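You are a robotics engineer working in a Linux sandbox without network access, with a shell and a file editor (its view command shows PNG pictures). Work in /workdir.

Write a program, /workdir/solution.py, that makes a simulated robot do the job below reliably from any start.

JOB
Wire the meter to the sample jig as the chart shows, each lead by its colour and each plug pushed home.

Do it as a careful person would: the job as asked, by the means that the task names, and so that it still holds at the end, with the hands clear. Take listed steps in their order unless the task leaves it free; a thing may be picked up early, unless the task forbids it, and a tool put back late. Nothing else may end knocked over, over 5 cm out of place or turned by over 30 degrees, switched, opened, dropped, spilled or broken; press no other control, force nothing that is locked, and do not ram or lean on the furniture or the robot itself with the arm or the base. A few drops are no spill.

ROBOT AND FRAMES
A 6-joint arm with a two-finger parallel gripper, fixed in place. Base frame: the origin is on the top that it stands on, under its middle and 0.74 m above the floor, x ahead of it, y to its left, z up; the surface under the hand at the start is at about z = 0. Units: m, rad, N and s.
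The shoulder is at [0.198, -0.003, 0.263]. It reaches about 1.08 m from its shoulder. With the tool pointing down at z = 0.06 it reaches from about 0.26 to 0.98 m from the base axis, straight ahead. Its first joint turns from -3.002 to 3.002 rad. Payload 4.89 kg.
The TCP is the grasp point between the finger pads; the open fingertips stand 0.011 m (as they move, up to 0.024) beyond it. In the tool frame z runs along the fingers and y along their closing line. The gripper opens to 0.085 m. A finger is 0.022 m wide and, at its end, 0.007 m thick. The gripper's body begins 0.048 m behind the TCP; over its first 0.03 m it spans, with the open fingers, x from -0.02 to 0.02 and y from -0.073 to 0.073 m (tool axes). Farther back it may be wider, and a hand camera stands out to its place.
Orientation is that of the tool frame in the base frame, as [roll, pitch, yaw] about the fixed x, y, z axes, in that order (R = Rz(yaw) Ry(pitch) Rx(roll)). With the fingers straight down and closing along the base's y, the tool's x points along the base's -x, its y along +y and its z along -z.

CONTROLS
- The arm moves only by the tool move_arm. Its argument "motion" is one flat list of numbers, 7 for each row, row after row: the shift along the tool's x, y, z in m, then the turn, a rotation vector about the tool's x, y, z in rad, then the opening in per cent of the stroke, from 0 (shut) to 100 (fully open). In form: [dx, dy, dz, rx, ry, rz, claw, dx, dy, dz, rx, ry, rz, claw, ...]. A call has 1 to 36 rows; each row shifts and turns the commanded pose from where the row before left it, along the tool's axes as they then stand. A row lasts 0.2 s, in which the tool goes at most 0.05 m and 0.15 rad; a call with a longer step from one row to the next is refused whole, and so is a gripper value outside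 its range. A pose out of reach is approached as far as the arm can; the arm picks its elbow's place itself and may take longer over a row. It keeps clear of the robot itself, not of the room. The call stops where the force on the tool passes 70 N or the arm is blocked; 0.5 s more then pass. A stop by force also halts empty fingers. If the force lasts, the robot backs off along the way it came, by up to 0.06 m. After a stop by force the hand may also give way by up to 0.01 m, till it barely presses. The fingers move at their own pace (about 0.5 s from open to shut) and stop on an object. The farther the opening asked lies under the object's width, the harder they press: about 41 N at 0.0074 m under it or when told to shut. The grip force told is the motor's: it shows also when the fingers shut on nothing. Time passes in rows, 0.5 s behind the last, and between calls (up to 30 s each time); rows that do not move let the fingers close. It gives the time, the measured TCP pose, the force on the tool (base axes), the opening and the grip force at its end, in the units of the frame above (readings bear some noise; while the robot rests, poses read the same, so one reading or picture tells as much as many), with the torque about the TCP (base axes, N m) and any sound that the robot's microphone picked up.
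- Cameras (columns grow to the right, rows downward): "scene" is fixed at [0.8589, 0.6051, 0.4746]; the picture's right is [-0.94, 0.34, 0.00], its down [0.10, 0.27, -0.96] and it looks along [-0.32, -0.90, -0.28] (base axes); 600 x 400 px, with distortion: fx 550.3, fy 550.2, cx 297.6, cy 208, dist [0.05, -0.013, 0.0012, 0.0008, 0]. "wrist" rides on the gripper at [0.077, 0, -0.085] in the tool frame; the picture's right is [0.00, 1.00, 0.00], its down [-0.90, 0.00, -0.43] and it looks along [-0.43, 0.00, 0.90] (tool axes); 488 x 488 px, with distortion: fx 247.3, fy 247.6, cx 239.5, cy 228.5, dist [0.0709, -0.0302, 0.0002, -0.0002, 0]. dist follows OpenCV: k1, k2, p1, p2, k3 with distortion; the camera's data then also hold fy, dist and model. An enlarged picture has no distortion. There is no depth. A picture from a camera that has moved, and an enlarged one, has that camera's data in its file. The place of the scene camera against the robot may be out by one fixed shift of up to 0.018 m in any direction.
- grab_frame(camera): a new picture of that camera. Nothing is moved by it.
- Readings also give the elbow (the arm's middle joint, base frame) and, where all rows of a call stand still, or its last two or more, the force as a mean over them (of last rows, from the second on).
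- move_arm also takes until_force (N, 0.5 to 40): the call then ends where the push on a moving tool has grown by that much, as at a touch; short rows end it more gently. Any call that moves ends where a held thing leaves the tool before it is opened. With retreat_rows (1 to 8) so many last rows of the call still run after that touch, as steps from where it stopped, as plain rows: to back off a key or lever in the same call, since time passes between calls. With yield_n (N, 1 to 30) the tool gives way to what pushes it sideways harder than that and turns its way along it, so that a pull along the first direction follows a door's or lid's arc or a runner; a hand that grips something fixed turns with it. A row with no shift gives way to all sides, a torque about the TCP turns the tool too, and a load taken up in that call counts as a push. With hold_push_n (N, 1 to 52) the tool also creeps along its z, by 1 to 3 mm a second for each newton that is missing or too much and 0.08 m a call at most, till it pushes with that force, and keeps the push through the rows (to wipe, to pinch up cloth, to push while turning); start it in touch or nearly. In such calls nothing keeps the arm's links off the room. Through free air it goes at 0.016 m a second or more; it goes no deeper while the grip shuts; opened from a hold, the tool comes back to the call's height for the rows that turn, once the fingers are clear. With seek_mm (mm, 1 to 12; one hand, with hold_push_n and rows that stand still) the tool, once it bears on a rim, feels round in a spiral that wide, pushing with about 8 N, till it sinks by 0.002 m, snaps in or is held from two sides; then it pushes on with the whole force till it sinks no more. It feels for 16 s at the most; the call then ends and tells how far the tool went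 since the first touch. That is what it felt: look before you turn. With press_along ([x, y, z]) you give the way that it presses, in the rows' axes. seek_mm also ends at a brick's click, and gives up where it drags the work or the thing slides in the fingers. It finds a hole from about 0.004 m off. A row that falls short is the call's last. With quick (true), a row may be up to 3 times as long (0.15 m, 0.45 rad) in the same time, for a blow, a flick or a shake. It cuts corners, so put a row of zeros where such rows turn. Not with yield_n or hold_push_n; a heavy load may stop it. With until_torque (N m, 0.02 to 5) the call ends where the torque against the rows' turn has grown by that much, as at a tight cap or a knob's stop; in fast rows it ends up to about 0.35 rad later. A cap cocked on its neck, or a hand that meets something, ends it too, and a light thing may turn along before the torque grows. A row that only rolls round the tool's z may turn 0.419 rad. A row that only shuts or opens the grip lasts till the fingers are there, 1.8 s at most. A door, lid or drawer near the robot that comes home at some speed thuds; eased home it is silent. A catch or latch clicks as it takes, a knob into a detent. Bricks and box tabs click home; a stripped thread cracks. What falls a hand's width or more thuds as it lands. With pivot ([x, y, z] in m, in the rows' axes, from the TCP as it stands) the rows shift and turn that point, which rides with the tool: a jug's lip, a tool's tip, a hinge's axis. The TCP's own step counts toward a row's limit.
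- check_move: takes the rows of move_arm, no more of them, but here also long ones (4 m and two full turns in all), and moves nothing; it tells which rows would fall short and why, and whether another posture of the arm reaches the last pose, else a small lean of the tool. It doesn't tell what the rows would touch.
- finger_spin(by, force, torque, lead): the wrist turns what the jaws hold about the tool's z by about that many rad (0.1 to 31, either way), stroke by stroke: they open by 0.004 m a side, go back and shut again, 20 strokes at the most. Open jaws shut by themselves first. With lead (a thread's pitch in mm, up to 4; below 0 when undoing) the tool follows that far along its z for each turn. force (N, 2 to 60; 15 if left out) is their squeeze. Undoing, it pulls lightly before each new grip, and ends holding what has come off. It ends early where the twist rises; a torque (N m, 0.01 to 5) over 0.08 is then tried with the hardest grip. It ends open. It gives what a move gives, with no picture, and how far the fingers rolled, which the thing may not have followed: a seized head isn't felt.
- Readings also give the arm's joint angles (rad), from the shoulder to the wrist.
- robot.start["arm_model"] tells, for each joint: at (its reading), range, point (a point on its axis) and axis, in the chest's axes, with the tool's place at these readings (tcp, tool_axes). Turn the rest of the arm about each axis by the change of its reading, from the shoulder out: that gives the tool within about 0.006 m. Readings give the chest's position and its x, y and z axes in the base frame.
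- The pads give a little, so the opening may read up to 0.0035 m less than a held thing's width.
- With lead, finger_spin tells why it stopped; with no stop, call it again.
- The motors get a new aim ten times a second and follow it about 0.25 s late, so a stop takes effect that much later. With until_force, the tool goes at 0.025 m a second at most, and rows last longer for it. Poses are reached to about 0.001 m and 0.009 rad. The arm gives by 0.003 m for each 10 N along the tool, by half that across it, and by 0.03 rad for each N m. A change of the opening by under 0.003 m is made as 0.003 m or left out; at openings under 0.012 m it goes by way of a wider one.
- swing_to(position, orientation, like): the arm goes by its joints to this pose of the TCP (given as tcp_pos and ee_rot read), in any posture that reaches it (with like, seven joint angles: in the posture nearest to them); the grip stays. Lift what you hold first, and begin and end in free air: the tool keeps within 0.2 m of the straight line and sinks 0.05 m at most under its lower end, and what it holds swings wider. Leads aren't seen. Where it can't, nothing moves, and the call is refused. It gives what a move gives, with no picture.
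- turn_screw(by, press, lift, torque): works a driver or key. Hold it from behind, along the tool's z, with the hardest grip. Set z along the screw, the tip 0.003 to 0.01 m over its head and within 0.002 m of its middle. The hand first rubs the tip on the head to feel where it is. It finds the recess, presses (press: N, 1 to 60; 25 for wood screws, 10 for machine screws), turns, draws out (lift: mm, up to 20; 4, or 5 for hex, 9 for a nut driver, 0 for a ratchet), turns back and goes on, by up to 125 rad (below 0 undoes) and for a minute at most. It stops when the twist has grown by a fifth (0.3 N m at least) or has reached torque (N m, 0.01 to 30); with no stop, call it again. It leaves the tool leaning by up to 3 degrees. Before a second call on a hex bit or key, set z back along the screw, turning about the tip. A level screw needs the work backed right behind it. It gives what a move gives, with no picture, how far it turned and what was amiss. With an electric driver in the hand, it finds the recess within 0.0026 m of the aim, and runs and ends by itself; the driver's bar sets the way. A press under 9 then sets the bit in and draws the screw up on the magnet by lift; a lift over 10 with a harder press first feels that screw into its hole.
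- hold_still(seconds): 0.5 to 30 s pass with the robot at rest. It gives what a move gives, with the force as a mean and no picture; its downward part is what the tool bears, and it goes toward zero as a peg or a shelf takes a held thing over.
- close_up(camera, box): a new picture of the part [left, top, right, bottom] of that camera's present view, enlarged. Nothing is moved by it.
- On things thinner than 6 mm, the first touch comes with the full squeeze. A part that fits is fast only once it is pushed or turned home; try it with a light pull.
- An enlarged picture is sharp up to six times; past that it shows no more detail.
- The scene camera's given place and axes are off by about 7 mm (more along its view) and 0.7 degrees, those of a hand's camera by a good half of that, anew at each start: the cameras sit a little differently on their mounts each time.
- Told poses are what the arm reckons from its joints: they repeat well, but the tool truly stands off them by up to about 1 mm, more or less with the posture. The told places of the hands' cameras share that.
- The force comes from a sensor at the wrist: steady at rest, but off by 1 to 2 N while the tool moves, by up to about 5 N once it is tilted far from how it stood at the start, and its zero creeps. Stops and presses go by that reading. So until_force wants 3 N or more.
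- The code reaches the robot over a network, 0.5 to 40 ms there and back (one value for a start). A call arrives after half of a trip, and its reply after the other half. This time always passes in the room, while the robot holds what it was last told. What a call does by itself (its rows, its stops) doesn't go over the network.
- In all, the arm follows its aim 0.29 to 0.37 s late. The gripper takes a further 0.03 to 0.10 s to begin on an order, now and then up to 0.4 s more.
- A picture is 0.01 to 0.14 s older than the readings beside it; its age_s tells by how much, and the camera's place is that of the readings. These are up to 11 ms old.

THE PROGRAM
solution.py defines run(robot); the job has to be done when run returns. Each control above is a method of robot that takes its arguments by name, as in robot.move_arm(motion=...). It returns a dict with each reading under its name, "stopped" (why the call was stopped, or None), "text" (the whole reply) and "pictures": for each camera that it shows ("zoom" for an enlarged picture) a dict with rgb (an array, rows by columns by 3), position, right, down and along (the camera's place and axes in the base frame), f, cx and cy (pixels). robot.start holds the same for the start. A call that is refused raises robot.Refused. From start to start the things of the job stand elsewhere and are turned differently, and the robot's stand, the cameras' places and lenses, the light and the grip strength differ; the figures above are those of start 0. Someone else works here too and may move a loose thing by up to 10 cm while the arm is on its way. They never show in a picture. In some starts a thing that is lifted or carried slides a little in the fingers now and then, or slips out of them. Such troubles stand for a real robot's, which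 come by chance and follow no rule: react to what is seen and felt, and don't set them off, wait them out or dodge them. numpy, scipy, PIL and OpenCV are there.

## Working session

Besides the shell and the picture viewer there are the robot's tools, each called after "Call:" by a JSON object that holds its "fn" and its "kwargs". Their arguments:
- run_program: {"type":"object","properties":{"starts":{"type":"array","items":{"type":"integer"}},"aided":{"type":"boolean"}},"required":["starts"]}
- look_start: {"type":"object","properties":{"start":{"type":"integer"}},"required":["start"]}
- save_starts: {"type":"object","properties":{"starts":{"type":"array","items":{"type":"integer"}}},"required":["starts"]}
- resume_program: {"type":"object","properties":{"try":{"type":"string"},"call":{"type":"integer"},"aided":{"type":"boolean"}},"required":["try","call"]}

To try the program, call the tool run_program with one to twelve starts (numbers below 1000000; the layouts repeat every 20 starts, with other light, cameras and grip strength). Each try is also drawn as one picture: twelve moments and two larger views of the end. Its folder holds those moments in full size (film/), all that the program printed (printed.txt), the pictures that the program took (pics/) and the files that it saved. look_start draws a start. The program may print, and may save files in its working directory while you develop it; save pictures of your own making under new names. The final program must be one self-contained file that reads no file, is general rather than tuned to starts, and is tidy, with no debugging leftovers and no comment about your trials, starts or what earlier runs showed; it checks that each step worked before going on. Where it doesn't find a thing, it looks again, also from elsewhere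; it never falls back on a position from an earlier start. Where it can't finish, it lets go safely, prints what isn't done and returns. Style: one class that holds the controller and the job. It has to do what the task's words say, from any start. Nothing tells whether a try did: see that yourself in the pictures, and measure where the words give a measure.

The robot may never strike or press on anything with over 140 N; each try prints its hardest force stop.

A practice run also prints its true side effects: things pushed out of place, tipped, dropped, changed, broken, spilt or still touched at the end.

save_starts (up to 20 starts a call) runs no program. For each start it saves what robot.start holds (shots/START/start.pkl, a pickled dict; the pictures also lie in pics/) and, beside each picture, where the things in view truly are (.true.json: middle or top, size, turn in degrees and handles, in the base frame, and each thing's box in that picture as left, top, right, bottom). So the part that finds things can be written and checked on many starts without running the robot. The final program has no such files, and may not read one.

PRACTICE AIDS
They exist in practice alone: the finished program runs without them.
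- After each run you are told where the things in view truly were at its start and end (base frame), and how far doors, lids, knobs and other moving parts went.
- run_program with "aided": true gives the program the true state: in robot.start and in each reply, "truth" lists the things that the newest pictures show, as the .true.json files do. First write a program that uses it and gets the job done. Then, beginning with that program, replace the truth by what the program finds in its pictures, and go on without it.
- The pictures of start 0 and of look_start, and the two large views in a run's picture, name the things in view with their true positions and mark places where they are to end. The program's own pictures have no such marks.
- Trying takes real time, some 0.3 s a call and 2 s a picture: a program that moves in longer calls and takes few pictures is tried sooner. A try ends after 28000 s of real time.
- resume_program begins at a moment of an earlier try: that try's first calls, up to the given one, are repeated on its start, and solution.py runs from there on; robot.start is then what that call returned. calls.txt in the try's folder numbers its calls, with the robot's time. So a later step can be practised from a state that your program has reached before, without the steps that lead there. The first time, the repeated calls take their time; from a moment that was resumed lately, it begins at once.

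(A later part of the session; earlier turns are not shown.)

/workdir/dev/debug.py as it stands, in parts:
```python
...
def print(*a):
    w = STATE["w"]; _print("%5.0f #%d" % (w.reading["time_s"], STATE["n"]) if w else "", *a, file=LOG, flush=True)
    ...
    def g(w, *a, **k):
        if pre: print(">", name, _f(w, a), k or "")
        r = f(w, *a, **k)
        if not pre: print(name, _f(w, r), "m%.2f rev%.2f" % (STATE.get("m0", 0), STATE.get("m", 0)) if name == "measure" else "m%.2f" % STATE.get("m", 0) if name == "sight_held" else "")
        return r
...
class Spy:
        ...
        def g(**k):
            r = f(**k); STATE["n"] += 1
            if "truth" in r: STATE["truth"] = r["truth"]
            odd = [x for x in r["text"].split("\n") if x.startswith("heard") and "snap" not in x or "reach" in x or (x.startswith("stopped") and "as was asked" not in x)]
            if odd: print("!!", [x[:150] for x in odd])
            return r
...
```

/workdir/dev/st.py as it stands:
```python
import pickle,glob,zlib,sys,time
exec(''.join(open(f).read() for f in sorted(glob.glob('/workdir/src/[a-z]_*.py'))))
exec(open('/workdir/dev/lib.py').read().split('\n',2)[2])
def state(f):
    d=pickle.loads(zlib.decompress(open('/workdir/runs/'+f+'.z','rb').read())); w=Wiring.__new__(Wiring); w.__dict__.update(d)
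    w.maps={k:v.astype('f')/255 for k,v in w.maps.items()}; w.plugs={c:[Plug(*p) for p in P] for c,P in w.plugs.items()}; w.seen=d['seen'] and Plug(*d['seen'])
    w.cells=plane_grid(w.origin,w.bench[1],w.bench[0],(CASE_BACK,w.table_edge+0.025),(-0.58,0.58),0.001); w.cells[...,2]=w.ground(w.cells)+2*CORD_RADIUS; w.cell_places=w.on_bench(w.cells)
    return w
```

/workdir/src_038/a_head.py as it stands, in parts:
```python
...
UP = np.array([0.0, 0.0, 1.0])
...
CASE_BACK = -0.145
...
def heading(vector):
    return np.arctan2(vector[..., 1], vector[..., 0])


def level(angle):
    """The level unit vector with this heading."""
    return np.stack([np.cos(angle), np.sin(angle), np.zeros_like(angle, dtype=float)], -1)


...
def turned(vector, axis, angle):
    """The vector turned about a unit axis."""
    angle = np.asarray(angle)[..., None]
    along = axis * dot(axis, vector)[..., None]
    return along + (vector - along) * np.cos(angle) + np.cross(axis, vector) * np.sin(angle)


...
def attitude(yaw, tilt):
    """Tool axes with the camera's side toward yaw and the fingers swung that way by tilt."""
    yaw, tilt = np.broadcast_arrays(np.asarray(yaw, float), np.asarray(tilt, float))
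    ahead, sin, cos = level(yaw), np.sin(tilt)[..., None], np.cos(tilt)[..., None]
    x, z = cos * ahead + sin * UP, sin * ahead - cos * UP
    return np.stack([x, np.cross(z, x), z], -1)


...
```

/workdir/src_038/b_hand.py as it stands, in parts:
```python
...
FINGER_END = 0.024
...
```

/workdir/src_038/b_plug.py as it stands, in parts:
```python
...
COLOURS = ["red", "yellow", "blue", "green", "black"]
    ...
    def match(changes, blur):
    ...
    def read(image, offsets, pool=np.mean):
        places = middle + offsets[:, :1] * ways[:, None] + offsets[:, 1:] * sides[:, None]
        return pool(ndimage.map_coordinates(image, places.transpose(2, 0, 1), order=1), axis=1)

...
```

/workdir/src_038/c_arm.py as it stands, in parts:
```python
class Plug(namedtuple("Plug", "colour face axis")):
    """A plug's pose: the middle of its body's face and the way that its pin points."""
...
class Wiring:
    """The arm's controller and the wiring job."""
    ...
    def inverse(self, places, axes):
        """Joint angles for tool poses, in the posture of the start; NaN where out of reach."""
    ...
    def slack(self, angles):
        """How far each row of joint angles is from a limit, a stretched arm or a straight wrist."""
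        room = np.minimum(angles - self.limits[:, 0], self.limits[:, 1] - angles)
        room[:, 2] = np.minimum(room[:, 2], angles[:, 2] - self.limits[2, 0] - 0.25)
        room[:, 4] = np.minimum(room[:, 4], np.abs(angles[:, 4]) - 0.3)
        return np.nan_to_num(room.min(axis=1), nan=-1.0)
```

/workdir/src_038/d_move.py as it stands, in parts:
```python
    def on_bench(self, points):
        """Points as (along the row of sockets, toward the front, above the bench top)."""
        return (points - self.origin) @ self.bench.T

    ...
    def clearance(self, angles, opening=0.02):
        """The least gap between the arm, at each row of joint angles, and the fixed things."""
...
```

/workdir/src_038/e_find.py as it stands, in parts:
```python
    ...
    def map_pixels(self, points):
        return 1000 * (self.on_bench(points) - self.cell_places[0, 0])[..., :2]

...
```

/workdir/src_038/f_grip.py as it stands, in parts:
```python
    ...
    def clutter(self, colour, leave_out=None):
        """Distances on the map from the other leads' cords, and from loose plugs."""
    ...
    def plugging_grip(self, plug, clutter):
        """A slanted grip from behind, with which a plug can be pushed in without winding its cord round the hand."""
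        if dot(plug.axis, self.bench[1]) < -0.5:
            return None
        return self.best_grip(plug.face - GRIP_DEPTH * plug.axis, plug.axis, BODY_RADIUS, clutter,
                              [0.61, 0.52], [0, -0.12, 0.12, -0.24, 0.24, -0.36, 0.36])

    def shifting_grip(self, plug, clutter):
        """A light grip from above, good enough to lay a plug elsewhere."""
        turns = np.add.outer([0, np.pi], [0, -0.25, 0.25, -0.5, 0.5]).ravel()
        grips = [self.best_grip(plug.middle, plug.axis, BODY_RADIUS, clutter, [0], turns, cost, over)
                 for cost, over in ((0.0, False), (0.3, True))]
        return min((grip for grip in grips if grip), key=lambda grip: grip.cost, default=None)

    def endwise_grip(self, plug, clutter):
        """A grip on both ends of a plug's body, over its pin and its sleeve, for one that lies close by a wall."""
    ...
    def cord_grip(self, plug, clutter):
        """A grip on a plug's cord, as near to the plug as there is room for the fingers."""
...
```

View /tmp/m.jpg

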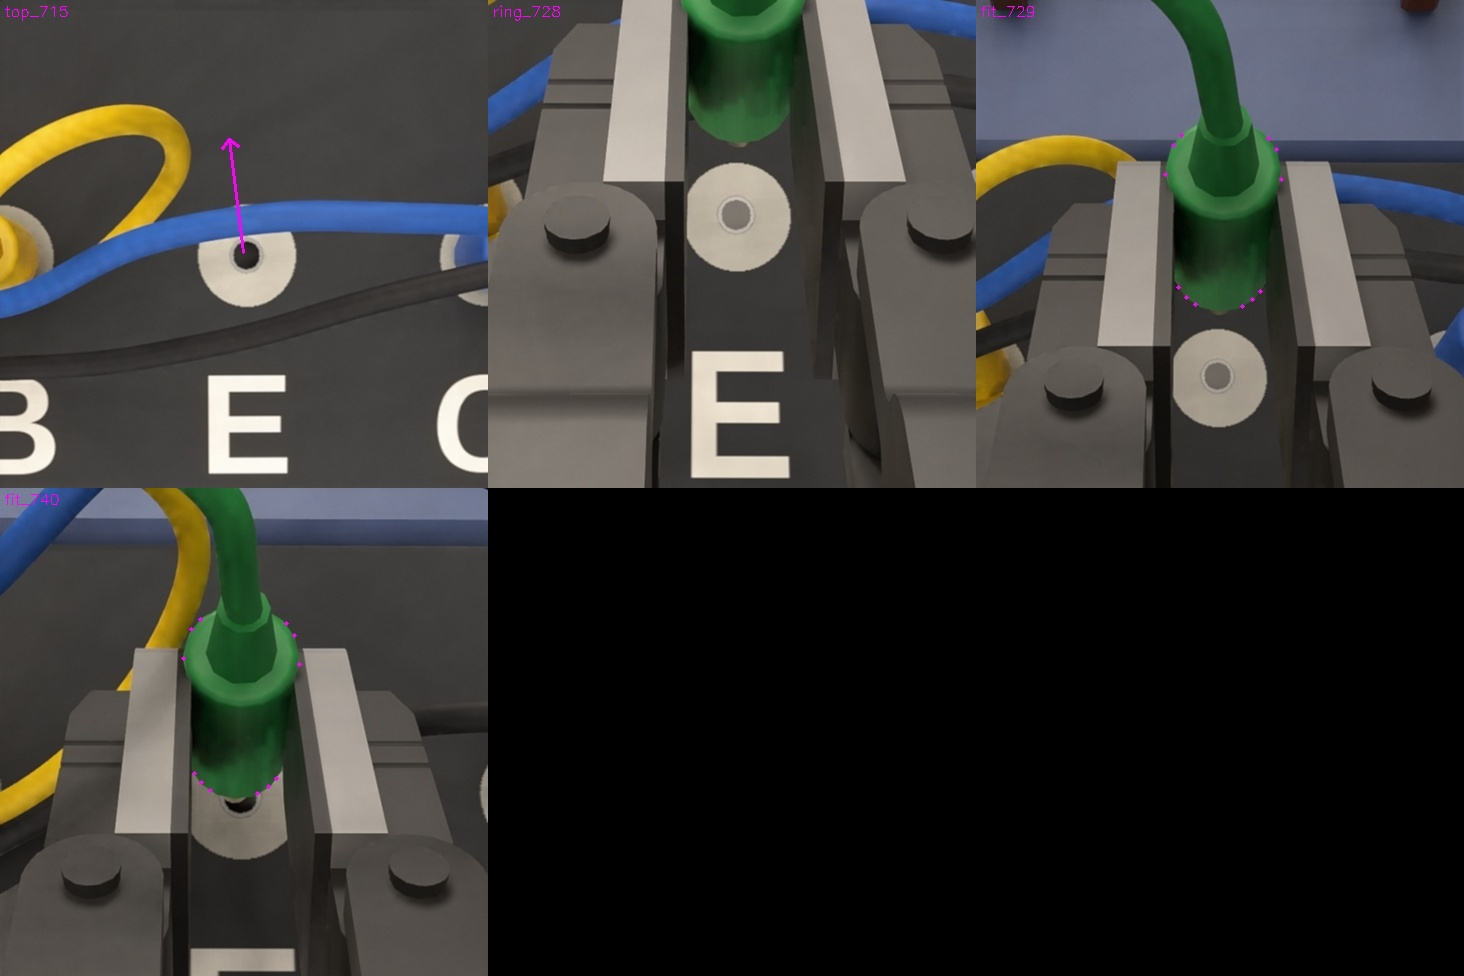

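```bash
cd /workdir && cat > dev/t40.py <<'E'
import glob,re,numpy as np
allh=[]
for f in sorted(glob.glob('runs/0[23]*_start*/log.txt')):
    L=open(f).read().split('\n'); seqs=[]; cur=None
    for l in L:
        m=re.match(r'\s*(\d+) #(\d+) (\S+) (.*)',l)
        if not m: continue
        if m[3]=='enter': cur=[]; seqs.append((m[2],m[4],cur))
        elif m[3]=='press' and cur is not None:
            p=m[4].split(); cur.append((p[0],p[2],p[-1][0]))
        elif m[3]=='pull_out' and cur is not None: cur.append(('PULL',m[4],''))
    good=[float(c[-1][1]) for _,_,c in seqs if len(c)==4 and c[-1][2]=='T']
    if good: allh.append((np.median(good),np.min(good)-np.median(good),np.max(good)-np.median(good)))
    for n,e,c in seqs:
        if c and len(c)!=4: print(f[5:-8],n,e,'med %.1f'%np.median(good or [9]),' '.join('%s:%s%s'%x for x in c))
a=np.array(allh); print(len(a),a.min(0),a.max(0),np.percentile(a,[5,50,95],axis=0))
E
python dev/t40.py | cut -c1-260
```

```text
021_start20 66 12.3 [0.  0.3 0. ] False med 9.0 32:2.3T 50:-0.6T
021_start20 116 8.1 [0. 0. 0.] False med 9.0 32:3.8T 50:-0.1T
021_start20 161 7.8 [0.2 0.5 0. ] False med 9.0 32:8.2F 50:-0.3T
021_start20 212 15.3 [-0.1  0.2  0. ] True med 9.0 32:2.2T 50:-0.0T
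021_start20 254 9.1 [-0.3  0.3  0. ] False med 9.0 32:2.4T 50:-0.2T
021_start20 299 8.6 [0.1 0.3 0. ] False med 9.0 32:3.3T 50:-0.2T
021_start20 344 10.2 [0.  0.6 0. ] False med 9.0 32:2.0T 50:-0.3T
021_start20 389 8.6 [0.1 0.2 0. ] False med 9.0 32:0.6T
021_start20 484 11.3 [0.3 0.3 0. ] False med 9.0 32:2.6T 50:-0.2T
021_start20 555 9.1 [0.3 0.4 0. ] False med 9.0 32:2.5T 50:-0.7T
021_start21 67 12.4 [0.1 0.5 0. ] False med 9.0 32:1.1T
021_start21 110 12.0 [0.  0.1 0. ] False med 9.0 32:1.0T
021_start21 153 9.0 [-0.1  0.2  0. ] False med 9.0 32:0.9T
021_start21 196 8.8 [0.3 0.3 0. ] False med 9.0 32:0.9T
021_start21 239 9.5 [0.1 0.3 0. ] False med 9.0 32:1.5T
021_start21 282 10.6 [-0.   0.5  0. ] False med 9.0 32:1.0T
021_start21 324 11.5 [0.1 0.3 0. ] False med 9.0 32:1.3T
021_start21 366 9.8 [ 0.1 -0.   0. ] False med 9.0 32:1.1T
021_start21 435 10.4 [0.  0.1 0. ] False med 9.0 32:0.7T
021_start21 478 9.8 [0. 0. 0.] False med 9.0 32:1.3T 50:0.6T
021_start22 67 10.1 [0.3 0.5 0. ] False med 9.0 32:-0.1T
021_start22 110 11.4 [0.4 0.6 0. ] False med 9.0 32:-0.8T
021_start22 153 12.8 [0.4 0.6 0. ] False med 9.0 32:0.9T
021_start22 196 13.5 [0.3 0.5 0. ] False med 9.0 32:-1.0T
021_start22 245 10.4 [0.5 0.6 0. ] False med 9.0 32:-0.4T
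021_start22 288 10.0 [0.5 0.4 0. ] False med 9.0 32:2.1T 50:-1.1T
021_start22 332 14.5 [0.5 0.5 0. ] False med 9.0 32:-1.3T
021_start22 406 12.2 [0. 0. 0.] False med 9.0 32:0.0T
021_start22 498 9.4 [0.5 0.6 0. ] False med 9.0 32:-0.8T
021_start22 547 11.0 [0.1 0.5 0. ] False med 9.0 32:0.0T
021_start24 67 11.1 [0.1 0.2 0. ] False med 9.0 32:1.1T
021_start24 110 12.6 [0. 0. 0.] False med 9.0 32:1.1T
021_start24 153 7.9 [0.1 0.3 0. ] False med 9.0 32:0.9T
021_start24 248 10.3 [0. 0. 0.] False med 9.0 32:0.9T
021_start24 317 9.8 [0. 0. 0.] False med 9.0 32:1.0T
021_start24 360 8.7 [0.4 0.5 0. ] False med 9.0 32:1.1T
021_start24 402 10.9 [0.5 0.6 0. ] False med 9.0 32:0.4T
021_start24 470 10.8 [0. 0. 0.] False med 9.0 32:1.2T
021_start24 545 9.4 [0. 0. 0.] False med 9.0 32:1.6T
021_start24 588 8.4 [0. 0. 0.] False med 9.0 32:1.1T
021_start26 93 9.3 [0.3 0.3 0. ] False med 9.0 32:4.6T 50:-0.0T
021_start26 190 11.5 [0.6 0.6 0. ] False med 9.0 32:1.8T 50:-0.5T
021_start26 234 11.4 [0.3 0.2 0. ] False med 9.0 32:3.0T 50:0.3T
021_start26 278 12.5 [0.5 0.4 0. ] False med 9.0 32:0.8T
021_start26 321 10.6 [0.4 0.7 0. ] False med 9.0 32:6.0F 50:0.3F
021_start26 356 11.3 [0.5 0.8 0. ] False med 9.0 32:3.8F 50:-0.4T
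021_start26 427 10.3 [0.1 0.4 0. ] False med 9.0 32:4.3T 50:-0.3T
021_start26 478 11.4 [0. 0. 0.] False med 9.0 32:1.5T 50:-0.6T
021_start26 629 10.0 [0.1 0.3 0. ] False med 9.0 32:4.4T 50:-0.4T
021_start26 674 10.2 [0.4 0.5 0. ] False med 9.0 32:3.8T 50:-0.8T
021_start26 719 11.0 [0.2 0.3 0. ] False med 9.0 32:3.6T 50:-0.5T
021_start27 67 10.5 [0.4 0.2 0. ] False med 9.0 32:0.3T
021_start27 110 9.5 [0.4 0.1 0. ] False med 9.0 32:0.4T
021_start27 153 12.1 [0.4 0.5 0. ] False med 9.0 32:-0.0T
021_start27 196 8.4 [-0.   0.2  0. ] False med 9.0 32:0.7T
021_start27 264 14.5 [0.3 0.5 0. ] False med 9.0 32:0.4T
021_start27 306 10.6 [0.3 0.4 0. ] False med 9.0 32:0.7T
021_start27 375 9.4 [0.3 0.3 0. ] False med 9.0 32:0.5T
021_start27 418 10.2 [ 0.2 -0.   0. ] False med 9.0 32:0.4T
021_start27 487 10.3 [0.4 0.3 0. ] False med 9.0 32:0.7T
021_start27 554 7.7 [0.4 0.4 0. ] False med 9.0 32:1.2T
021_start28 67 10.4 [0. 0. 0.] False med 9.0 32:0.4T
021_start28 116 5.4 [0.5 0.5 0. ] False med 9.0 32:6.9F 50:-5.1F
021_start28 151 16.5 [0.3 0.2 0. ] False med 9.0 32:-7.1F 50:-27.0T
021_start28 196 10.9 [0.6 0.5 0. ] False med 9.0 32:0.4T
021_start28 245 5.1 [0.5 0.4 0. ] False med 9.0 32:7.6F 50:0.5F
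021_start28 280 15.6 [0.3 0.3 0. ] False med 9.0 32:-10.7T
021_start28 329 11.0 [0.6 0.7 0. ] False med 9.0 32:-0.4T
021_start28 378 9.5 [0.5 0.5 0. ] False med 9.0 32:-0.2T
021_start28 421 10.8 [0.4 0.2 0. ] False med 9.0 32:-0.5T
021_start28 470 8.9 [0. 0. 0.] False med 9.0 32:-0.5T
021_start28 512 13.0 [0.3 0.5 0. ] False med 9.0 32:-0.6T
021_start28 554 11.8 [0.7 0.6 0. ] False med 9.0 32:-0.5T
021_start31 66 11.9 [0.3 0.4 0. ] False med 9.0 32:0.9T
021_start31 108 15.8 [0.2 0.6 0. ] True med 9.0 32:3.1T 50:-0.3T
021_start31 159 8.9 [0.2 0.3 0. ] False med 9.0 32:1.9T 50:-0.8T
021_start31 210 8.9 [0. 0. 0.] False med 9.0 32:1.9T 50:-0.3T
021_start31 252 10.4 [0.2 0.6 0. ] False med 9.0 32:0.1T
021_start31 321 9.4 [0.2 0.5 0. ] False med 9.0 32:2.9T 50:-0.3T
021_start31 366 11.3 [0.1 0.4 0. ] False med 9.0 32:1.4T 50:-0.6T
021_start31 411 10.6 [0.2 0.3 0. ] False med 9.0 32:1.8T 50:-0.6T
021_start31 488 10.4 [0. 0. 0.] False med 9.0 32:2.4T 50:-0.6T
021_start31 559 9.6 [-0.   0.5  0. ] False med 9.0 32:2.4T 50:-0.2T
021_start32 67 11.8 [0.4 0.2 0. ] False med 9.0 32:-0.8T
021_start32 136 11.5 [-0.   0.4  0. ] False med 9.0 32:-0.6T
021_start32 179 13.7 [0.1 0.2 0. ] False med 9.0 32:-0.7T
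021_start32 228 8.9 [0.3 0.4 0. ] False med 9.0 32:-0.5T
021_start32 271 11.6 [0.3 0.2 0. ] False med 9.0 32:-0.6T
021_start32 314 9.5 [0.  0.3 0. ] False med 9.0 32:-0.7T
021_start32 409 11.1 [0.2 0.3 0. ] False med 9.0 32:-0.7T
021_start32 452 10.6 [0.2 0.3 0. ] False med 9.0 32:-0.9T
021_start32 517 12.8 [0.2 0.3 0. ] False med 9.0 32:-0.1T
021_start32 565 10.8 [0. 0. 0.] False med 9.0 32:-0.3T
021_start36 67 10.4 [0.  0.3 0. ] False med 9.0 32:0.3T
021_start36 110 8.5 [0.1 0.2 0. ] False med 9.0 32:0.4T
021_start36 159 9.4 [0. 0. 0.] False med 9.0 32:0.5T
021_start36 202 10.1 [0.1 0.3 0. ] False med 9.0 32:0.3T
021_start36 244 11.8 [0.2 0.5 0. ] False med 9.0 32:0.5T
021_start36 286 12.5 [0.2 0.4 0. ] False med 9.0 32:0.2T
021_start36 355 9.3 [0.2 0.3 0. ] False med 9.0 32:0.6T
021_start36 398 9.9 [0.1 0.4 0. ] False med 9.0 32:0.1T
021_start36 467 10.0 [0.2 0.3 0. ] False med 9.0 32:0.1T
021_start36 510 9.2 [0.2 0.4 0. ] False med 9.0 32:0.2T
021_start38 67 11.3 [0.2 0.5 0. ] False med 9.0 32:-0.3T
021_start38 110 9.7 [0.5 0.3 0. ] False med 9.0 32:-0.3T
021_start38 152 11.6 [-0.1  0.6  0. ] False med 9.0 32:-0.0T
021_start38 194 12.9 [0.4 0.4 0. ] False med 9.0 32:-0.4T
021_start38 237 10.3 [0.4 0.3 0. ] False med 9.0 32:-0.2T
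021_start38 280 15.5 [0.2 0.4 0. ] True med 9.0 32:0.2T
021_start38 323 12.1 [0.3 0.4 0. ] False med 9.0 32:-0.3T
021_start38 366 10.9 [0.2 0.3 0. ] False med 9.0 32:-0.2T
021_start38 435 10.1 [0.3 0.4 0. ] False med 9.0 32:-0.2T
021_start38 520 7.2 [0. 0. 0.] False med 9.0 32:-0.1T
021_start39 67 11.0 [-0.1  0.2  0. ] False med 9.0 32:0.8T
021_start39 116 11.0 [-0.1 -0.1  0. ] False med 9.0 32:0.9T
021_start39 158 10.9 [-0.2  0.   0. ] False med 9.0 32:0.7T
021_start39 200 12.0 [-0.2  0.4  0. ] False med 9.0 32:-0.2T
021_start39 249 8.8 [0.2 0.2 0. ] False med 9.0 32:0.9T
021_start39 292 15.9 [-0.2  0.6  0. ] True med 9.0 32:0.4T
021_start39 341 9.1 [ 0. -0.  0.] False med 9.0 32:0.9T
021_start39 390 10.6 [0. 0. 0.] False med 9.0 32:0.5T
021_start39 485 8.3 [-0.4 -0.   0. ] False med 9.0 32:0.5T
021_start39 534 9.5 [0. 0. 0.] False med 9.0 32:0.6T
024_start42 68 10 12.6 [0.4 0.6 0. ] False med 9.0 32:-0.7T 50:-1.2T 3:-1.2T
024_start42 128 10 7.9 [0. 0. 0.] False med 9.0 32:0.4T 50:-0.6T 3:-0.7T
024_start42 213 10 11.4 [0.3 0.  0. ] False med 9.0 32:-0.0T 50:-0.8T 3:-0.9T
024_start42 265 10 12.0 [0. 0. 0.] False med 9.0 32:-0.5T 50:-0.6T 3:-0.6T
024_start42 325 10 9.4 [0.3 0.2 0. ] False med 9.0 32:0.3T 50:-0.5T 3:-0.5T
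024_start42 377 10 10.8 [0.3 0.2 0. ] False med 9.0 32:0.6T 50:-0.8T 3:-0.7T
024_start42 427 10 8.9 [0.1 0.1 0. ] False med 9.0 32:0.3T 50:-0.1T 3:-0.1T
024_start42 540 10 13.3 [0.2 0.6 0. ] False med 9.0 32:-0.8T 50:-1.2T 3:-1.4T
024_start42 600 10 9.1 [0.2 0.2 0. ] False med 9.0 32:0.8T 50:-0.7T 3:-0.8T
024_start42 652 10 11.1 [0.4 0.2 0. ] False med 9.0 32:-0.7T 50:-1.2T 3:-1.1T
024_start43 101 10 8.8 [0. 0. 0.] False med 9.0 32:0.4T 50:0.2T 3:0.1T
024_start43 153 10 9.4 [0.3 0.3 0. ] False med 9.0 32:0.8T 50:-0.1T 3:-0.1T
024_start43 213 10 10.1 [-0.   0.1  0. ] False med 9.0 32:0.8T 50:0.5T 3:0.4T
024_start43 298 10 11.0 [0.3 0.1 0. ] False med 9.0 32:0.1T 50:-0.3T 3:-0.2T
024_start43 350 10 10.8 [0.2 0.3 0. ] False med 9.0 32:0.2T 50:-0.2T 3:-0.2T
024_start43 402 10 8.9 [0. 0. 0.] False med 9.0 32:1.2T 50:1.0T 3:0.9T
024_start43 452 10 8.7 [0. 0. 0.] False med 9.0 32:0.9T 50:0.6T 3:0.6T
024_start43 502 10 11.7 [0.4 0.5 0. ] False med 9.0 32:0.2T 50:0.0T 3:0.0T
024_start43 554 10 14.7 [0. 0. 0.] True med 9.0 32:0.1T 50:-0.2T 3:-0.2T
024_start43 606 10 8.2 [-0.2  0.3  0. ] False med 9.0 32:1.0T 50:0.8T 3:0.8T
024_start45 66 10 11.1 [0.3 0.5 0. ] False med 9.0 32:0.1T 50:-0.3T 3:-0.0T
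024_start45 116 10 13.1 [0.2 0.6 0. ] False med 9.0 32:0.0T 50:-0.2T 3:0.1T
024_start45 165 10 12.6 [0.2 0.5 0. ] False med 9.0 32:0.0T 50:-0.3T 3:-0.2T
024_start45 217 10 10.6 [0.3 0.4 0. ] False med 9.0 32:0.1T 50:-0.2T 3:-0.0T
024_start45 269 10 9.8 [0.4 0.2 0. ] False med 9.0 32:0.4T 50:-0.2T 3:-0.1T
024_start45 354 10 11.6 [0.3 0.3 0. ] False med 9.0 32:0.3T 50:0.0T 3:0.1T
024_start45 406 10 10.8 [0.4 0.4 0. ] False med 9.0 32:0.3T 50:-0.2T 3:0.1T
024_start45 491 10 10.9 [0.1 0.5 0. ] False med 9.0 32:0.4T 50:-0.1T 3:-0.0T
024_start45 543 10 9.2 [0.2 0.4 0. ] False med 9.0 32:0.4T 50:0.1T 3:0.1T
024_start45 595 10 12.0 [0.1 0.5 0. ] False med 9.0 32:0.0T 50:-0.1T 3:0.3T
024_start46 68 10 12.3 [0.2 0.4 0. ] False med 9.0 32:1.0T 50:0.6T 3:0.7T
024_start46 161 10 11.2 [-0.1  0.3  0. ] False med 9.0 32:0.3T 50:-0.1T 3:0.0T
024_start46 211 10 13.5 [-0.1  0.1  0. ] False med 9.0 32:0.5T 50:0.3T 3:0.4T
024_start46 278 10 16.1 [0.4 0.5 0. ] True med 9.0 32:0.4T 50:0.2T 3:0.4T
024_start46 330 10 10.3 [0.  0.4 0. ] False med 9.0 32:0.8T 50:0.4T 3:0.6T
024_start46 423 10 10.6 [-0.3  0.3  0. ] False med 9.0 32:0.7T 50:0.5T 3:0.7T
024_start46 475 10 10.7 [0.2 0.3 0. ] False med 9.0 32:0.7T 50:0.4T 3:0.5T
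024_start46 535 10 10.8 [-0.3  0.2  0. ] False med 9.0 32:0.9T 50:0.6T 3:0.7T
024_start46 587 10 11.0 [0.3 0.2 0. ] False med 9.0 32:1.0T 50:0.2T 3:0.3T
024_start46 647 10 12.2 [-0.2  0.3  0. ] False med 9.0 32:0.7T 50:0.3T 3:0.4T
024_start48 68 10 9.9 [0.  0.3 0. ] False med 9.0 32:-0.3T 50:-0.7T 3:-0.7T
024_start48 128 10 9.6 [-0.1  0.   0. ] False med 9.0 32:0.0T 50:-0.3T 3:-0.3T
024_start48 180 10 12.8 [0.  0.3 0. ] False med 9.0 32:-0.1T 50:-0.9T 3:-0.9T
024_start48 232 10 11.8 [-0.  0.  0.] False med 9.0 32:-0.5T 50:-0.9T 3:-0.8T
024_start48 284 10 10.4 [0.1 0.4 0. ] False med 9.0 32:-0.1T 50:-0.4T 3:-0.4T
024_start48 344 10 10.0 [-0.   0.4  0. ] False med 9.0 32:0.1T 50:-0.2T 3:-0.2T
024_start48 396 10 10.6 [0.  0.4 0. ] False med 9.0 32:-0.5T 50:-1.0T 3:-0.9T
024_start48 448 10 10.4 [-0.1  0.2  0. ] False med 9.0 32:-0.2T 50:-0.7T 3:-0.6T
024_start48 498 10 16.0 [-0.2  0.2  0. ] True med 9.0 32:-0.6T 50:-0.9T 3:-1.0T
024_start48 548 10 10.8 [0.2 0.3 0. ] False med 9.0 32:-0.3T 50:-1.1T 3:-1.0T
024_start49 76 10 10.8 [0.2 0.6 0. ] False med 9.0 32:1.8T 50:-0.4T 3:-0.2T
024_start49 128 10 10.5 [0.2 0.4 0. ] False med 9.0 32:2.9T 50:-0.1T 3:0.0T
024_start49 188 10 11.8 [0. 0. 0.] False med 9.0 32:1.7T 50:-0.0T 3:-0.1T
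024_start49 248 10 11.8 [0.5 0.6 0. ] False med 9.0 32:1.9T 50:-1.2T 3:-1.1T
024_start49 304 10 10.7 [0.2 0.5 0. ] False med 9.0 32:1.5T 50:-0.7T 3:-0.7T
024_start49 354 10 11.9 [0.2 0.4 0. ] False med 9.0 32:-0.1T 50:-0.8T 3:-0.8T
024_start49 406 10 11.1 [0.3 0.4 0. ] False med 9.0 32:0.2T 50:-0.4T 3:-0.3T
024_start49 466 10 10.2 [0.  0.4 0. ] False med 9.0 32:3.2T 50:-0.1T 3:-0.3T
024_start49 559 10 8.6 [0. 0. 0.] False med 9.0 32:5.0F 50:-0.2T 3:-0.2T
024_start49 644 10 10.5 [0.2 0.5 0. ] False med 9.0 32:3.0T 50:-0.1T 3:1.9T 32:4.5T 50:-1.1T 3:-1.0T
024_start50 66 10 9.8 [-0.1  0.6  0. ] False med 9.0 32:1.3T 50:-0.1T 3:0.0T
024_start50 149 10 12.9 [-0.1  0.4  0. ] False med 9.0 32:0.1T 50:-0.0T 3:-0.2T
024_start50 201 10 10.0 [0.2 0.5 0. ] False med 9.0 32:0.2T 50:-0.3T 3:-0.0T
024_start50 253 10 12.2 [0.1 0.4 0. ] False med 9.0 32:-0.0T 50:-0.8T 3:-0.7T
024_start50 305 10 9.9 [0.  0.6 0. ] False med 9.0 32:0.3T 50:-0.3T 3:-0.2T
024_start50 357 10 11.7 [0.1 0.3 0. ] False med 9.0 32:-0.5T 50:-0.7T 3:-0.4T
024_start50 417 10 12.9 [0. 0. 0.] False med 9.0 32:0.1T 50:-0.3T 3:-0.6T
024_start50 469 10 10.3 [0.2 0.4 0. ] False med 9.0 32:0.2T 50:-0.4T 3:-0.4T
024_start50 521 10 10.6 [0.2 0.3 0. ] False med 9.0 32:1.1T 50:-0.7T 3:-0.6T
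024_start50 573 10 10.8 [-0.   0.3  0. ] False med 9.0 32:0.1T 50:-0.3T 3:-0.1T
024_start52 68 10 11.3 [0.2 0.4 0. ] False med 9.0 32:1.2T 50:-0.3T 3:-0.2T
024_start52 153 10 9.1 [0.3 0.4 0. ] False med 9.0 32:2.9T 50:-0.1T 3:0.0T
024_start52 205 10 11.1 [0.3 0.6 0. ] False med 9.0 32:1.5T 50:-0.4T 3:-0.2T
024_start52 265 10 9.3 [0. 0. 0.] False med 9.0 32:1.3T 50:-0.4T 3:-0.4T
024_start52 317 10 12.0 [0.1 0.5 0. ] False med 9.0 32:2.4T 50:-0.3T 3:-0.3T
024_start52 369 10 9.6 [0.1 0.1 0. ] False med 9.0 32:2.8T 50:-0.1T 3:-0.2T
024_start52 485 10 9.3 [0.4 0.2 0. ] False med 9.0 32:6.4F 50:1.3T 3:2.6T 32:9.4T 50:6.2T 3:8.4T
024_start52 558 10 12.5 [0.3 0.6 0. ] False med 9.0 32:0.1T 50:-1.0T 3:-0.7T
024_start52 641 10 11.7 [0.2 0.4 0. ] False med 9.0 32:0.7T 50:-0.8T 3:-0.7T
024_start52 691 10 12.0 [0.1 0.5 0. ] False med 9.0 32:0.5T 50:-0.5T 3:-0.5T
024_start53 72 10 10.5 [0. 0. 0.] False med 9.0 32:2.9T 50:-0.3T 3:-0.7T
024_start53 252 10 12.4 [0.1 0.7 0. ] False med 9.0 32:1.9T 50:-1.2T 3:-1.2T
024_start53 304 10 9.1 [0.3 0.4 0. ] False med 9.0 32:3.6T 50:-0.5T 3:-0.4T
024_start53 356 10 10.2 [-0.   0.6  0. ] False med 9.0 32:3.7T 50:-0.6T 3:-0.7T
024_start53 408 10 9.8 [0. 0. 0.] False med 9.0 32:3.5T 50:-0.7T 3:-0.7T
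024_start53 460 10 11.5 [0.5 0.5 0. ] False med 9.0 32:4.8T 50:-1.2T 3:-1.6T
024_start53 512 10 15.0 [0.4 0.5 0. ] True med 9.0 32:2.2T 50:-0.8T 3:-0.8T
024_start53 572 10 13.0 [0. 0. 0.] False med 9.0 32:5.2T 50:-0.5T 3:-0.5T
024_start53 690 10 11.1 [0.3 0.7 0. ] False med 9.0 32:3.2T 50:-0.6T 3:-1.0T
024_start53 742 10 13.9 [0.1 0.7 0. ] False med 9.0 32:4.7T 50:-0.1T 3:-0.1T
024_start54 68 10 12.1 [0.3 0.4 0. ] False med 9.0 32:2.0T 50:0.1T 3:0.1T
024_start54 128 10 12.4 [0.  0.2 0. ] False med 9.0 32:2.3T 50:2.2T 3:2.3T 32:7.9T 50:7.9T 3:8.0T
024_start54 202 10 10.6 [0.2 0.2 0. ] False med 9.0 32:1.2T 50:-0.7T 3:-0.8T
024_start54 262 10 9.8 [0. 0. 0.] False med 9.0 32:1.2T 50:0.4T 3:0.5T
024_start54 355 10 11.2 [0.4 0.2 0. ] False med 9.0 32:1.7T 50:0.6T 3:0.6T
024_start54 415 10 10.7 [0. 0. 0.] False med 9.0 32:1.6T 50:1.0T 3:1.1T
024_start54 471 10 10.3 [0.1 0.2 0. ] False med 9.0 32:1.8T 50:-1.1T 3:-1.0T
024_start54 521 10 10.5 [0.4 0.5 0. ] False med 9.0 32:3.1T 50:0.6T 3:0.5T
024_start54 582 16 10.2 [0. 0. 0.] False med 9.0 32:2.1T 50:-0.8T 3:-0.9T
024_start54 642 10 12.4 [-0.2  0.4  0. ] False med 9.0 32:1.7T 50:1.7T 3:1.8T
024_start55 68 10 10.7 [ 0. -0.  0.] False med 9.0 32:-0.4T 50:-0.7T 3:-0.6T
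024_start55 120 10 8.8 [-0.3  0.1  0. ] False med 9.0 32:2.1T 50:0.0T 3:-0.1T
024_start55 172 10 13.5 [0.3 0.3 0. ] False med 9.0 32:2.6T 50:-0.9T 3:-0.5T
024_start55 224 10 11.1 [-0.2  0.2  0. ] False med 9.0 32:2.2T 50:-0.7T 3:-0.7T
024_start55 297 10 17.1 [0.1 0.1 0. ] True med 9.0 32:-0.1T 50:-0.3T 3:-0.2T
024_start55 347 10 15.0 [0.5 0.2 0. ] True med 9.0 32:0.3T 50:-0.7T 3:-0.6T
024_start55 399 10 10.4 [-0.2  0.1  0. ] False med 9.0 32:0.7T 50:-0.4T 3:-0.1T
024_start55 451 10 13.1 [0.2 0.6 0. ] False med 9.0 32:2.6T 50:-2.1T 3:-1.8T 32:8.5T 50:8.4T 3:9.4T
024_start55 586 10 8.0 [-0.2  0.1  0. ] False med 9.0 32:6.2F 50:-0.8T 3:-0.7T
024_start55 638 10 9.4 [0.1 0.2 0. ] False med 9.0 32:3.0T 50:-0.6T 3:-0.5T
024_start57 68 10 10.8 [0.4 0.6 0. ] False med 9.0 32:-0.1T 50:-0.6T 3:-0.3T
024_start57 120 10 10.4 [0.3 0.3 0. ] False med 9.0 32:-0.2T 50:-0.6T 3:-0.5T
024_start57 172 10 12.1 [0.7 0.3 0. ] False med 9.0 32:0.9T 50:-0.9T 3:2.7T 32:0.7T 50:-0.2T 3:1.5T
024_start57 233 10 10.7 [0.6 0.3 0. ] False med 9.0 32:0.9T 50:-0.3T 3:-0.5T
024_start57 282 10 10.6 [0.5 0.2 0. ] False med 9.0 32:-0.5T 50:-1.0T 3:-0.8T
024_start57 334 10 12.3 [0.4 0.3 0. ] False med 9.0 32:0.6T 50:-0.7T 3:-0.4T
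024_start57 390 10 13.4 [0. 0. 0.] False med 9.0 32:-0.4T 50:-0.8T 3:-0.8T
024_start57 440 10 12.0 [0.4 0.4 0. ] False med 9.0 32:0.1T 50:-0.5T 3:-0.5T
024_start57 525 10 11.1 [0.3 0.5 0. ] False med 9.0 32:1.5T 50:-0.7T 3:-0.6T
024_start57 577 10 10.7 [0.4 0.3 0. ] False med 9.0 32:3.7F 50:1.5F 3:3.0F 32:5.8F 50:1.6F 3:2.9F
024_start57 662 10 10.3 [0. 0. 0.] False med 9.0 32:0.7T 50:-0.4T 3:-0.4T
026_start57 17 10 10.9 [0.4 0.1 0. ] False med 9.0 5:7.5F 32:2.5T 50:-0.5T 3:-0.4T 5:-0.0T
027_start57 18 16 10.7 [0.3 0.1 0. ] False med 9.0 5:5.6F 32:1.9F 50:1.9T 3:3.3T 5:3.6T 32:2.1T 50:1.7T 3:3.2T 5:3.1T 32:2.1T 50:1.7T 3:3.1T 5:3.3T
030_start60 240 0.0096  med 1.5 5:9.6F 32:4.7T 50:3.3T 3:3.3T 5:4.6T 32:4.4T 50:0.3T 3:0.2T
030_start60 482 0.0095  med 1.5 5:9.3F 32:4.9T 50:2.8T 3:3.1T 5:4.8T 32:4.6T 50:-0.2T 3:-0.2T
031_start122 193 0.0092  med -0.7 5:7.1F 32:4.8F 50:4.2F 3:4.1F 5:3.2F 32:-1.4T 50:-2.1T 3:-2.0T
031_start142 115 0.0054  med -0.8 5:6.3F 32:-28.4F 50:-30.9F 3:-30.8F 5:0.1F 32:-30.6F 50:-30.7F 3:-30.6F 5:0.1F 32:-30.6F 50:-30.7F 3:-30.6F 5:-0.1F PULL:False  5:-1.1F 32:-30.6F 50:-30.7F 3:-30.6F 5:0.4F 32:-30.8F 50:-30.9F 3:-30.7F 5:-0.4F 32:-30.7F 50:-30.
038_start104 743 0.0106  med 0.2 5:7.4F 32:4.1F 50:1.7F 3:3.4F 5:3.2F 32:2.1F 50:2.1T 3:2.0T
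37 [-1.3  -1.45  0.  ] [1.55 0.   1.45] [[-1.01 -0.86  0.08]
 [-0.3  -0.4   0.3 ]
 [ 0.7  -0.08  0.68]]
```

```bash
cd /workdir && cat > dev/t41.py <<'E'
exec(open('/workdir/dev/st.py').read())
w=state('038_start142/state_663'); w.tried=[]
p=w.seen; c=w.clutter(p.colour,p)
print(w.on_bench(p.face),w.bench@p.axis, w.seated)
print([g and round(g.cost,2) for g in (w.plugging_grip(p,c),w.shifting_grip(p,c),w.endwise_grip(p,c),w.cord_grip(p,c))])
for turn in (0,0.25,-0.25,0.5,-0.5):
  for flip in (0,np.pi):
    row=[]
    for roll in (0,0.18,-0.18,0.3,-0.3):
        ahead=level(heading(p.axis)+turn+flip); axes=turned(attitude(heading(-ahead),0.0).T,ahead,roll).T
        sk=abs(np.tan(turn)); op=0.0195*np.hypot(1,sk)+0.016*sk
        place=p.middle-0.004*UP-axes@[0,0,FINGER_END]
        a=w.inverse(place,axes); row.append('%.2f/%.1f'%(w.slack(a)[0],1000*w.clearance(a,op)[0]))
    print(turn,round(flip,1),row)
E
python dev/t41.py; grep -c "the held thing left" runs/0[23]*_start*/log.txt | grep -v ":0"; grep -h "o37.0" runs/0[23]*_start*/log.txt | grep shift_plug | wc -l
```

```text
[-0.1929  0.0863  0.0065] [-0.9863  0.1647  0.    ] {0, 1, 2, 3, 5, 6, 7, 8, 9}
[None, None, 1.0, None]
0 0 ['1.04/-1.2', '1.06/-9.8', '1.00/9.5', '0.97/-20.0', '0.94/16.5']
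0 3.1 ['0.14/-1.2', '0.20/9.5', '0.07/-9.8', '0.25/16.5', '0.03/-20.2']
0.25 0 ['1.04/-1.9', '1.05/-10.2', '1.02/8.3', '0.97/-15.9', '1.00/15.0']
0.25 3.1 ['-0.06/-1.9', '-0.05/8.3', '0.01/-10.2', '-0.00/15.0', '0.05/-15.9']
-0.25 0 ['1.04/-2.4', '1.07/-10.2', '0.95/8.1', '0.99/-20.9', '0.86/15.3']
-0.25 3.1 ['0.39/-2.4', '0.45/8.1', '0.33/-10.2', '0.50/15.3', '0.30/-21.2']
0.5 0 ['1.04/-1.5', '1.03/-10.6', '1.03/8.3', '0.99/-14.4', '1.02/14.6']
0.5 3.1 ['0.19/-1.5', '0.13/8.3', '0.26/-10.6', '0.09/14.6', '0.31/-14.4']
-0.5 0 ['1.04/-2.9', '1.08/-10.8', '0.92/6.3', '1.03/-17.2', '0.79/13.2']
-0.5 3.1 ['0.64/-2.9', '0.69/6.3', '0.59/-10.8', '0.73/13.2', '0.57/-17.5']
runs/021_start24/log.txt:1
runs/021_start26/log.txt:1
runs/021_start32/log.txt:1
runs/024_start42/log.txt:2
runs/024_start52/log.txt:1
runs/030_start64/log.txt:1
runs/030_start72/log.txt:2
runs/031_start142/log.txt:1
runs/031_start84/log.txt:1
runs/038_start142/log.txt:7
66
```

```bash
cd /workdir && cat > dev/t42.py <<'E'
exec(open('/workdir/dev/st.py').read())
w=state('038_start142/state_663'); w.tried=[]
p=w.seen; x,y=w.map_pixels(p.middle).round().astype(int)
sl=np.s_[y-60:y+60,x-80:x+80]
im=np.hstack([w.maps['dark'][sl],w.maps['black'][sl],w.maps['green'][sl]])
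cv2.imwrite('/tmp/m.png',cv2.resize((255*im).astype('uint8'),None,fx=3,fy=3))
print(np.round(w.maps['dark'][y-20:y+20,x],2)); print(np.round(w.maps['black'][y-20:y+20,x],2))
E
python dev/t42.py; ls runs/038_start142/pics | sed -n '1,3p'; ls runs/038_start142/pics | grep -E "^66"
```

```text
[0.12 0.08 0.09 0.11 0.18 0.23 0.29 0.3  0.34 0.32 0.31 0.44 0.5  0.05 0.   0.   0.   0.   0.   0.   0.   0.   0.   0.   0.   0.   0.   0.09 0.   0.   0.   0.   0.   0.   0.   0.   0.   0.   0.
 0.  ]
[0.15 0.1  0.11 0.13 0.22 0.27 0.35 0.36 0.41 0.38 0.36 0.52 0.6  0.06 0.   0.   0.   0.   0.   0.   0.   0.   0.   0.   0.   0.   0.   0.11 0.   0.   0.   0.   0.   0.   0.   0.   0.   0.   0.
 0.  ]
000_scene.json
000_scene.png
000_wrist.json
665_zoom.json
665_zoom.png
668_zoom.json
668_zoom.png
669_zoom.json
669_zoom.png
```

View /tmp/m.png

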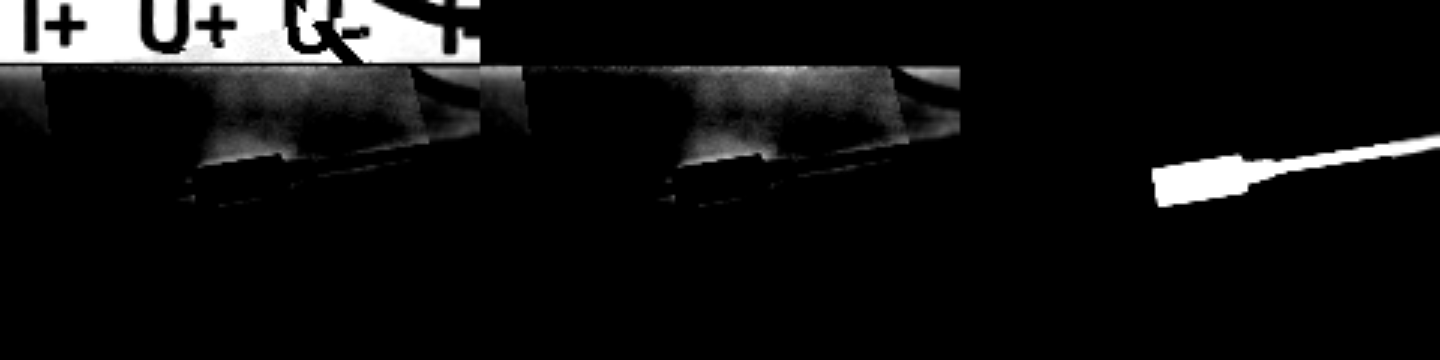

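```bash
cd /workdir && cat > dev/t43.py <<'E'
exec(open('/workdir/dev/st.py').read())
import os
files=sorted(glob.glob('/workdir/runs/03[018]_start*/state_*.z'))
print(len(files))
ims=[]; stats=[]
for f in files:
    n=f[len('/workdir/runs/'):-2]
    d=pickle.loads(zlib.decompress(open(f,'rb').read()))
    if not d['seen'] or d['seen'][0]=='black': continue
    w=Wiring.__new__(Wiring); w.__dict__.update(d); p=Plug(*d['seen'])
    b=d['maps']['black'].astype('f')/255
    x,y=(1000*(w.on_bench(p.middle)[:2]-[-0.58,CASE_BACK])).round().astype(int)
    lab,k=ndimage.label(b>0.5,np.ones((3,3)))
    near=np.unique(lab[max(y-22,0):y+22,x-30:x+30]); near=near[near>0]
    if not len(near): continue
    pk=ndimage.maximum(b,lab,near); ar=ndimage.sum(b>0.5,lab,near)
    stats+=list(zip(pk,ar))
    if ((pk>0.6)&(pk<0.95)).any():
        pal = dict(red=(255, 0, 0), yellow=(255, 255, 0), blue=(60, 90, 255), green=(0, 255, 0), black=(255, 255, 255))
        im=np.clip(sum(d['maps'][c][...,None]/255*np.array(pal[c]) for c in COLOURS),0,255).astype('uint8')
        im=np.pad(im,((60,60),(60,60),(0,0)))[y+20:y+100,x+10:x+110][...,::-1].copy(); im=cv2.resize(im,None,fx=2,fy=2)
        cv2.putText(im,n[4:].replace('start','').replace('state_','')+' %.2f'%pk[(pk<0.95)].max(),(2,12),0,0.45,(255,0,255),1); ims.append(im)
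s=np.array(stats); print(np.histogram(s[:,0],np.arange(0.5,1.06,0.05))[0]); print(len(ims))
ims=ims[:48]; ims+=[ims[0]*0]*(-len(ims)%8)
cv2.imwrite('/tmp/m.png',np.vstack([np.hstack(ims[i:i+8]) for i in range(0,len(ims),8)]))
E
python dev/t43.py; for f in $(grep -l "the held thing left" runs/0[23]*_start*/log.txt); do grep -B2 "the held thing left" $f | grep -E "take" | head -2 | awk '{printf "%s ", $4}'; done
```

```text
453
[155  87  40  35  24  11  16   5   3  50   0]
78
0.0297 0.0287 0.0297 0.03 0.0296 0.0300 0.0297 0.0300 0.0296 0.0296 0.0296 
```

View /tmp/m.png

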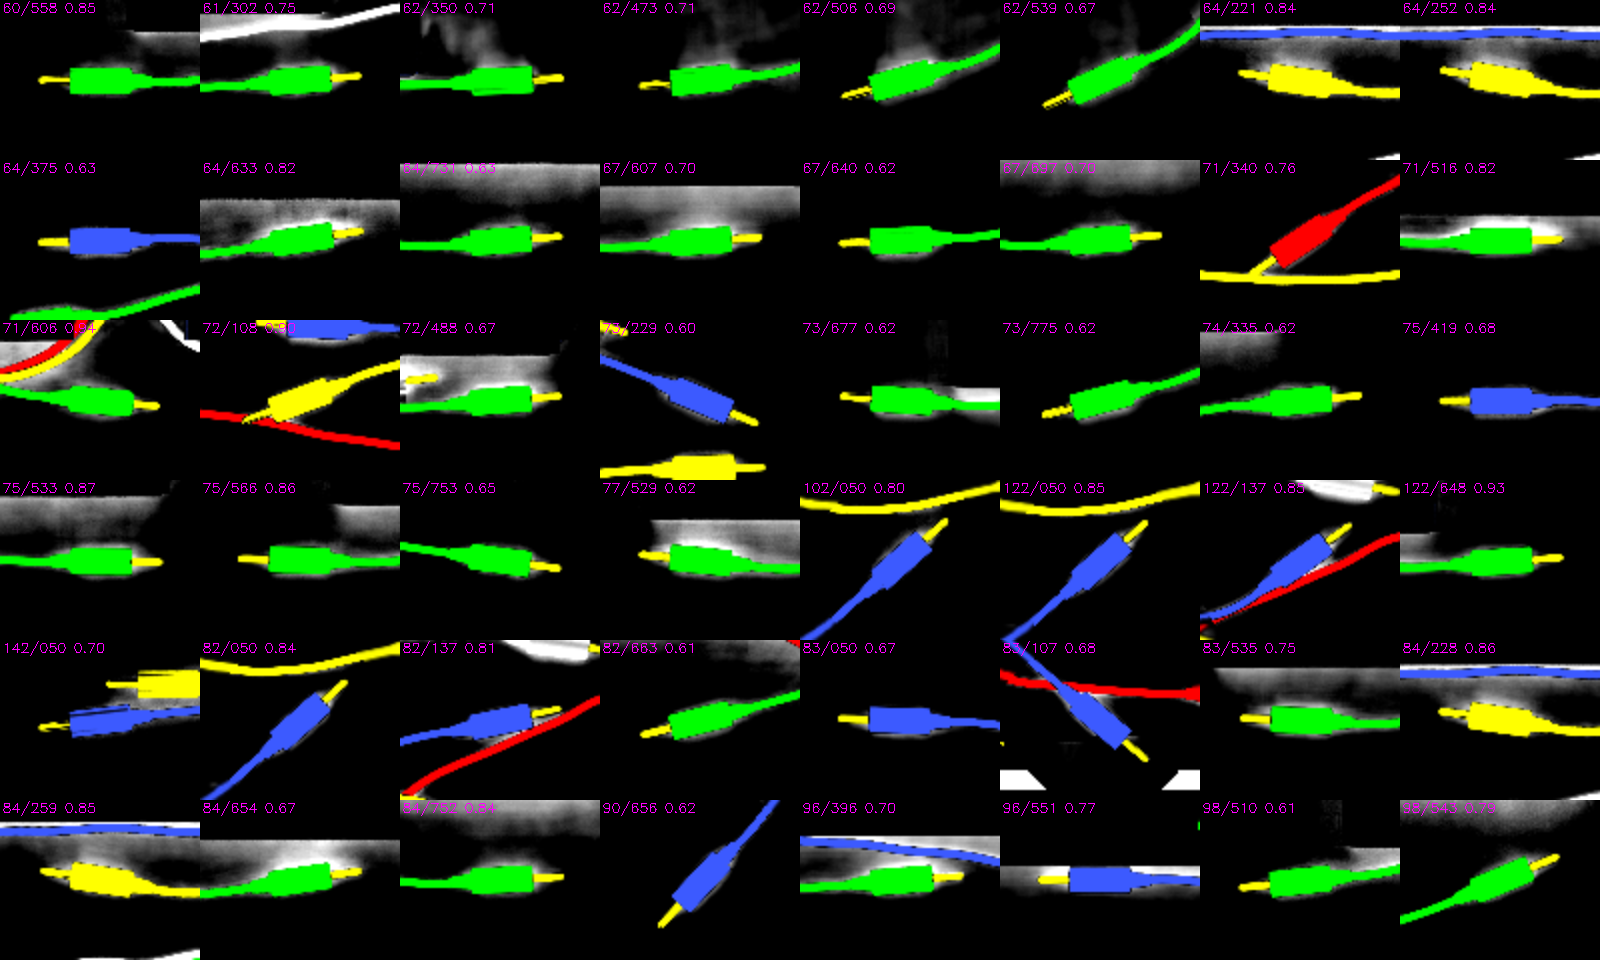

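```bash
cd /workdir && cat > dev/t44.py <<'E'
exec(open('/workdir/dev/st.py').read())
files=sorted(glob.glob('/workdir/runs/038_start*/state_*.z'))
ims=[];seen=set()
for f in files:
    n=f[len('/workdir/runs/'):-2]
    if n.split('/')[0] in seen: continue
    seen.add(n.split('/')[0])
    d=pickle.loads(zlib.decompress(open(f,'rb').read()))
    b=d['maps']['black'].astype('f')/255
    im=np.stack([b>0.9,b>0.9,b>0.5],-1).astype('uint8')*255
    ims.append(im[180:420,180:980])
cv2.imwrite('/tmp/m.png',np.vstack([np.hstack(ims[i:i+2]) for i in range(0,10,2)]))
E
python dev/t44.py
```

```text
(no output)
```

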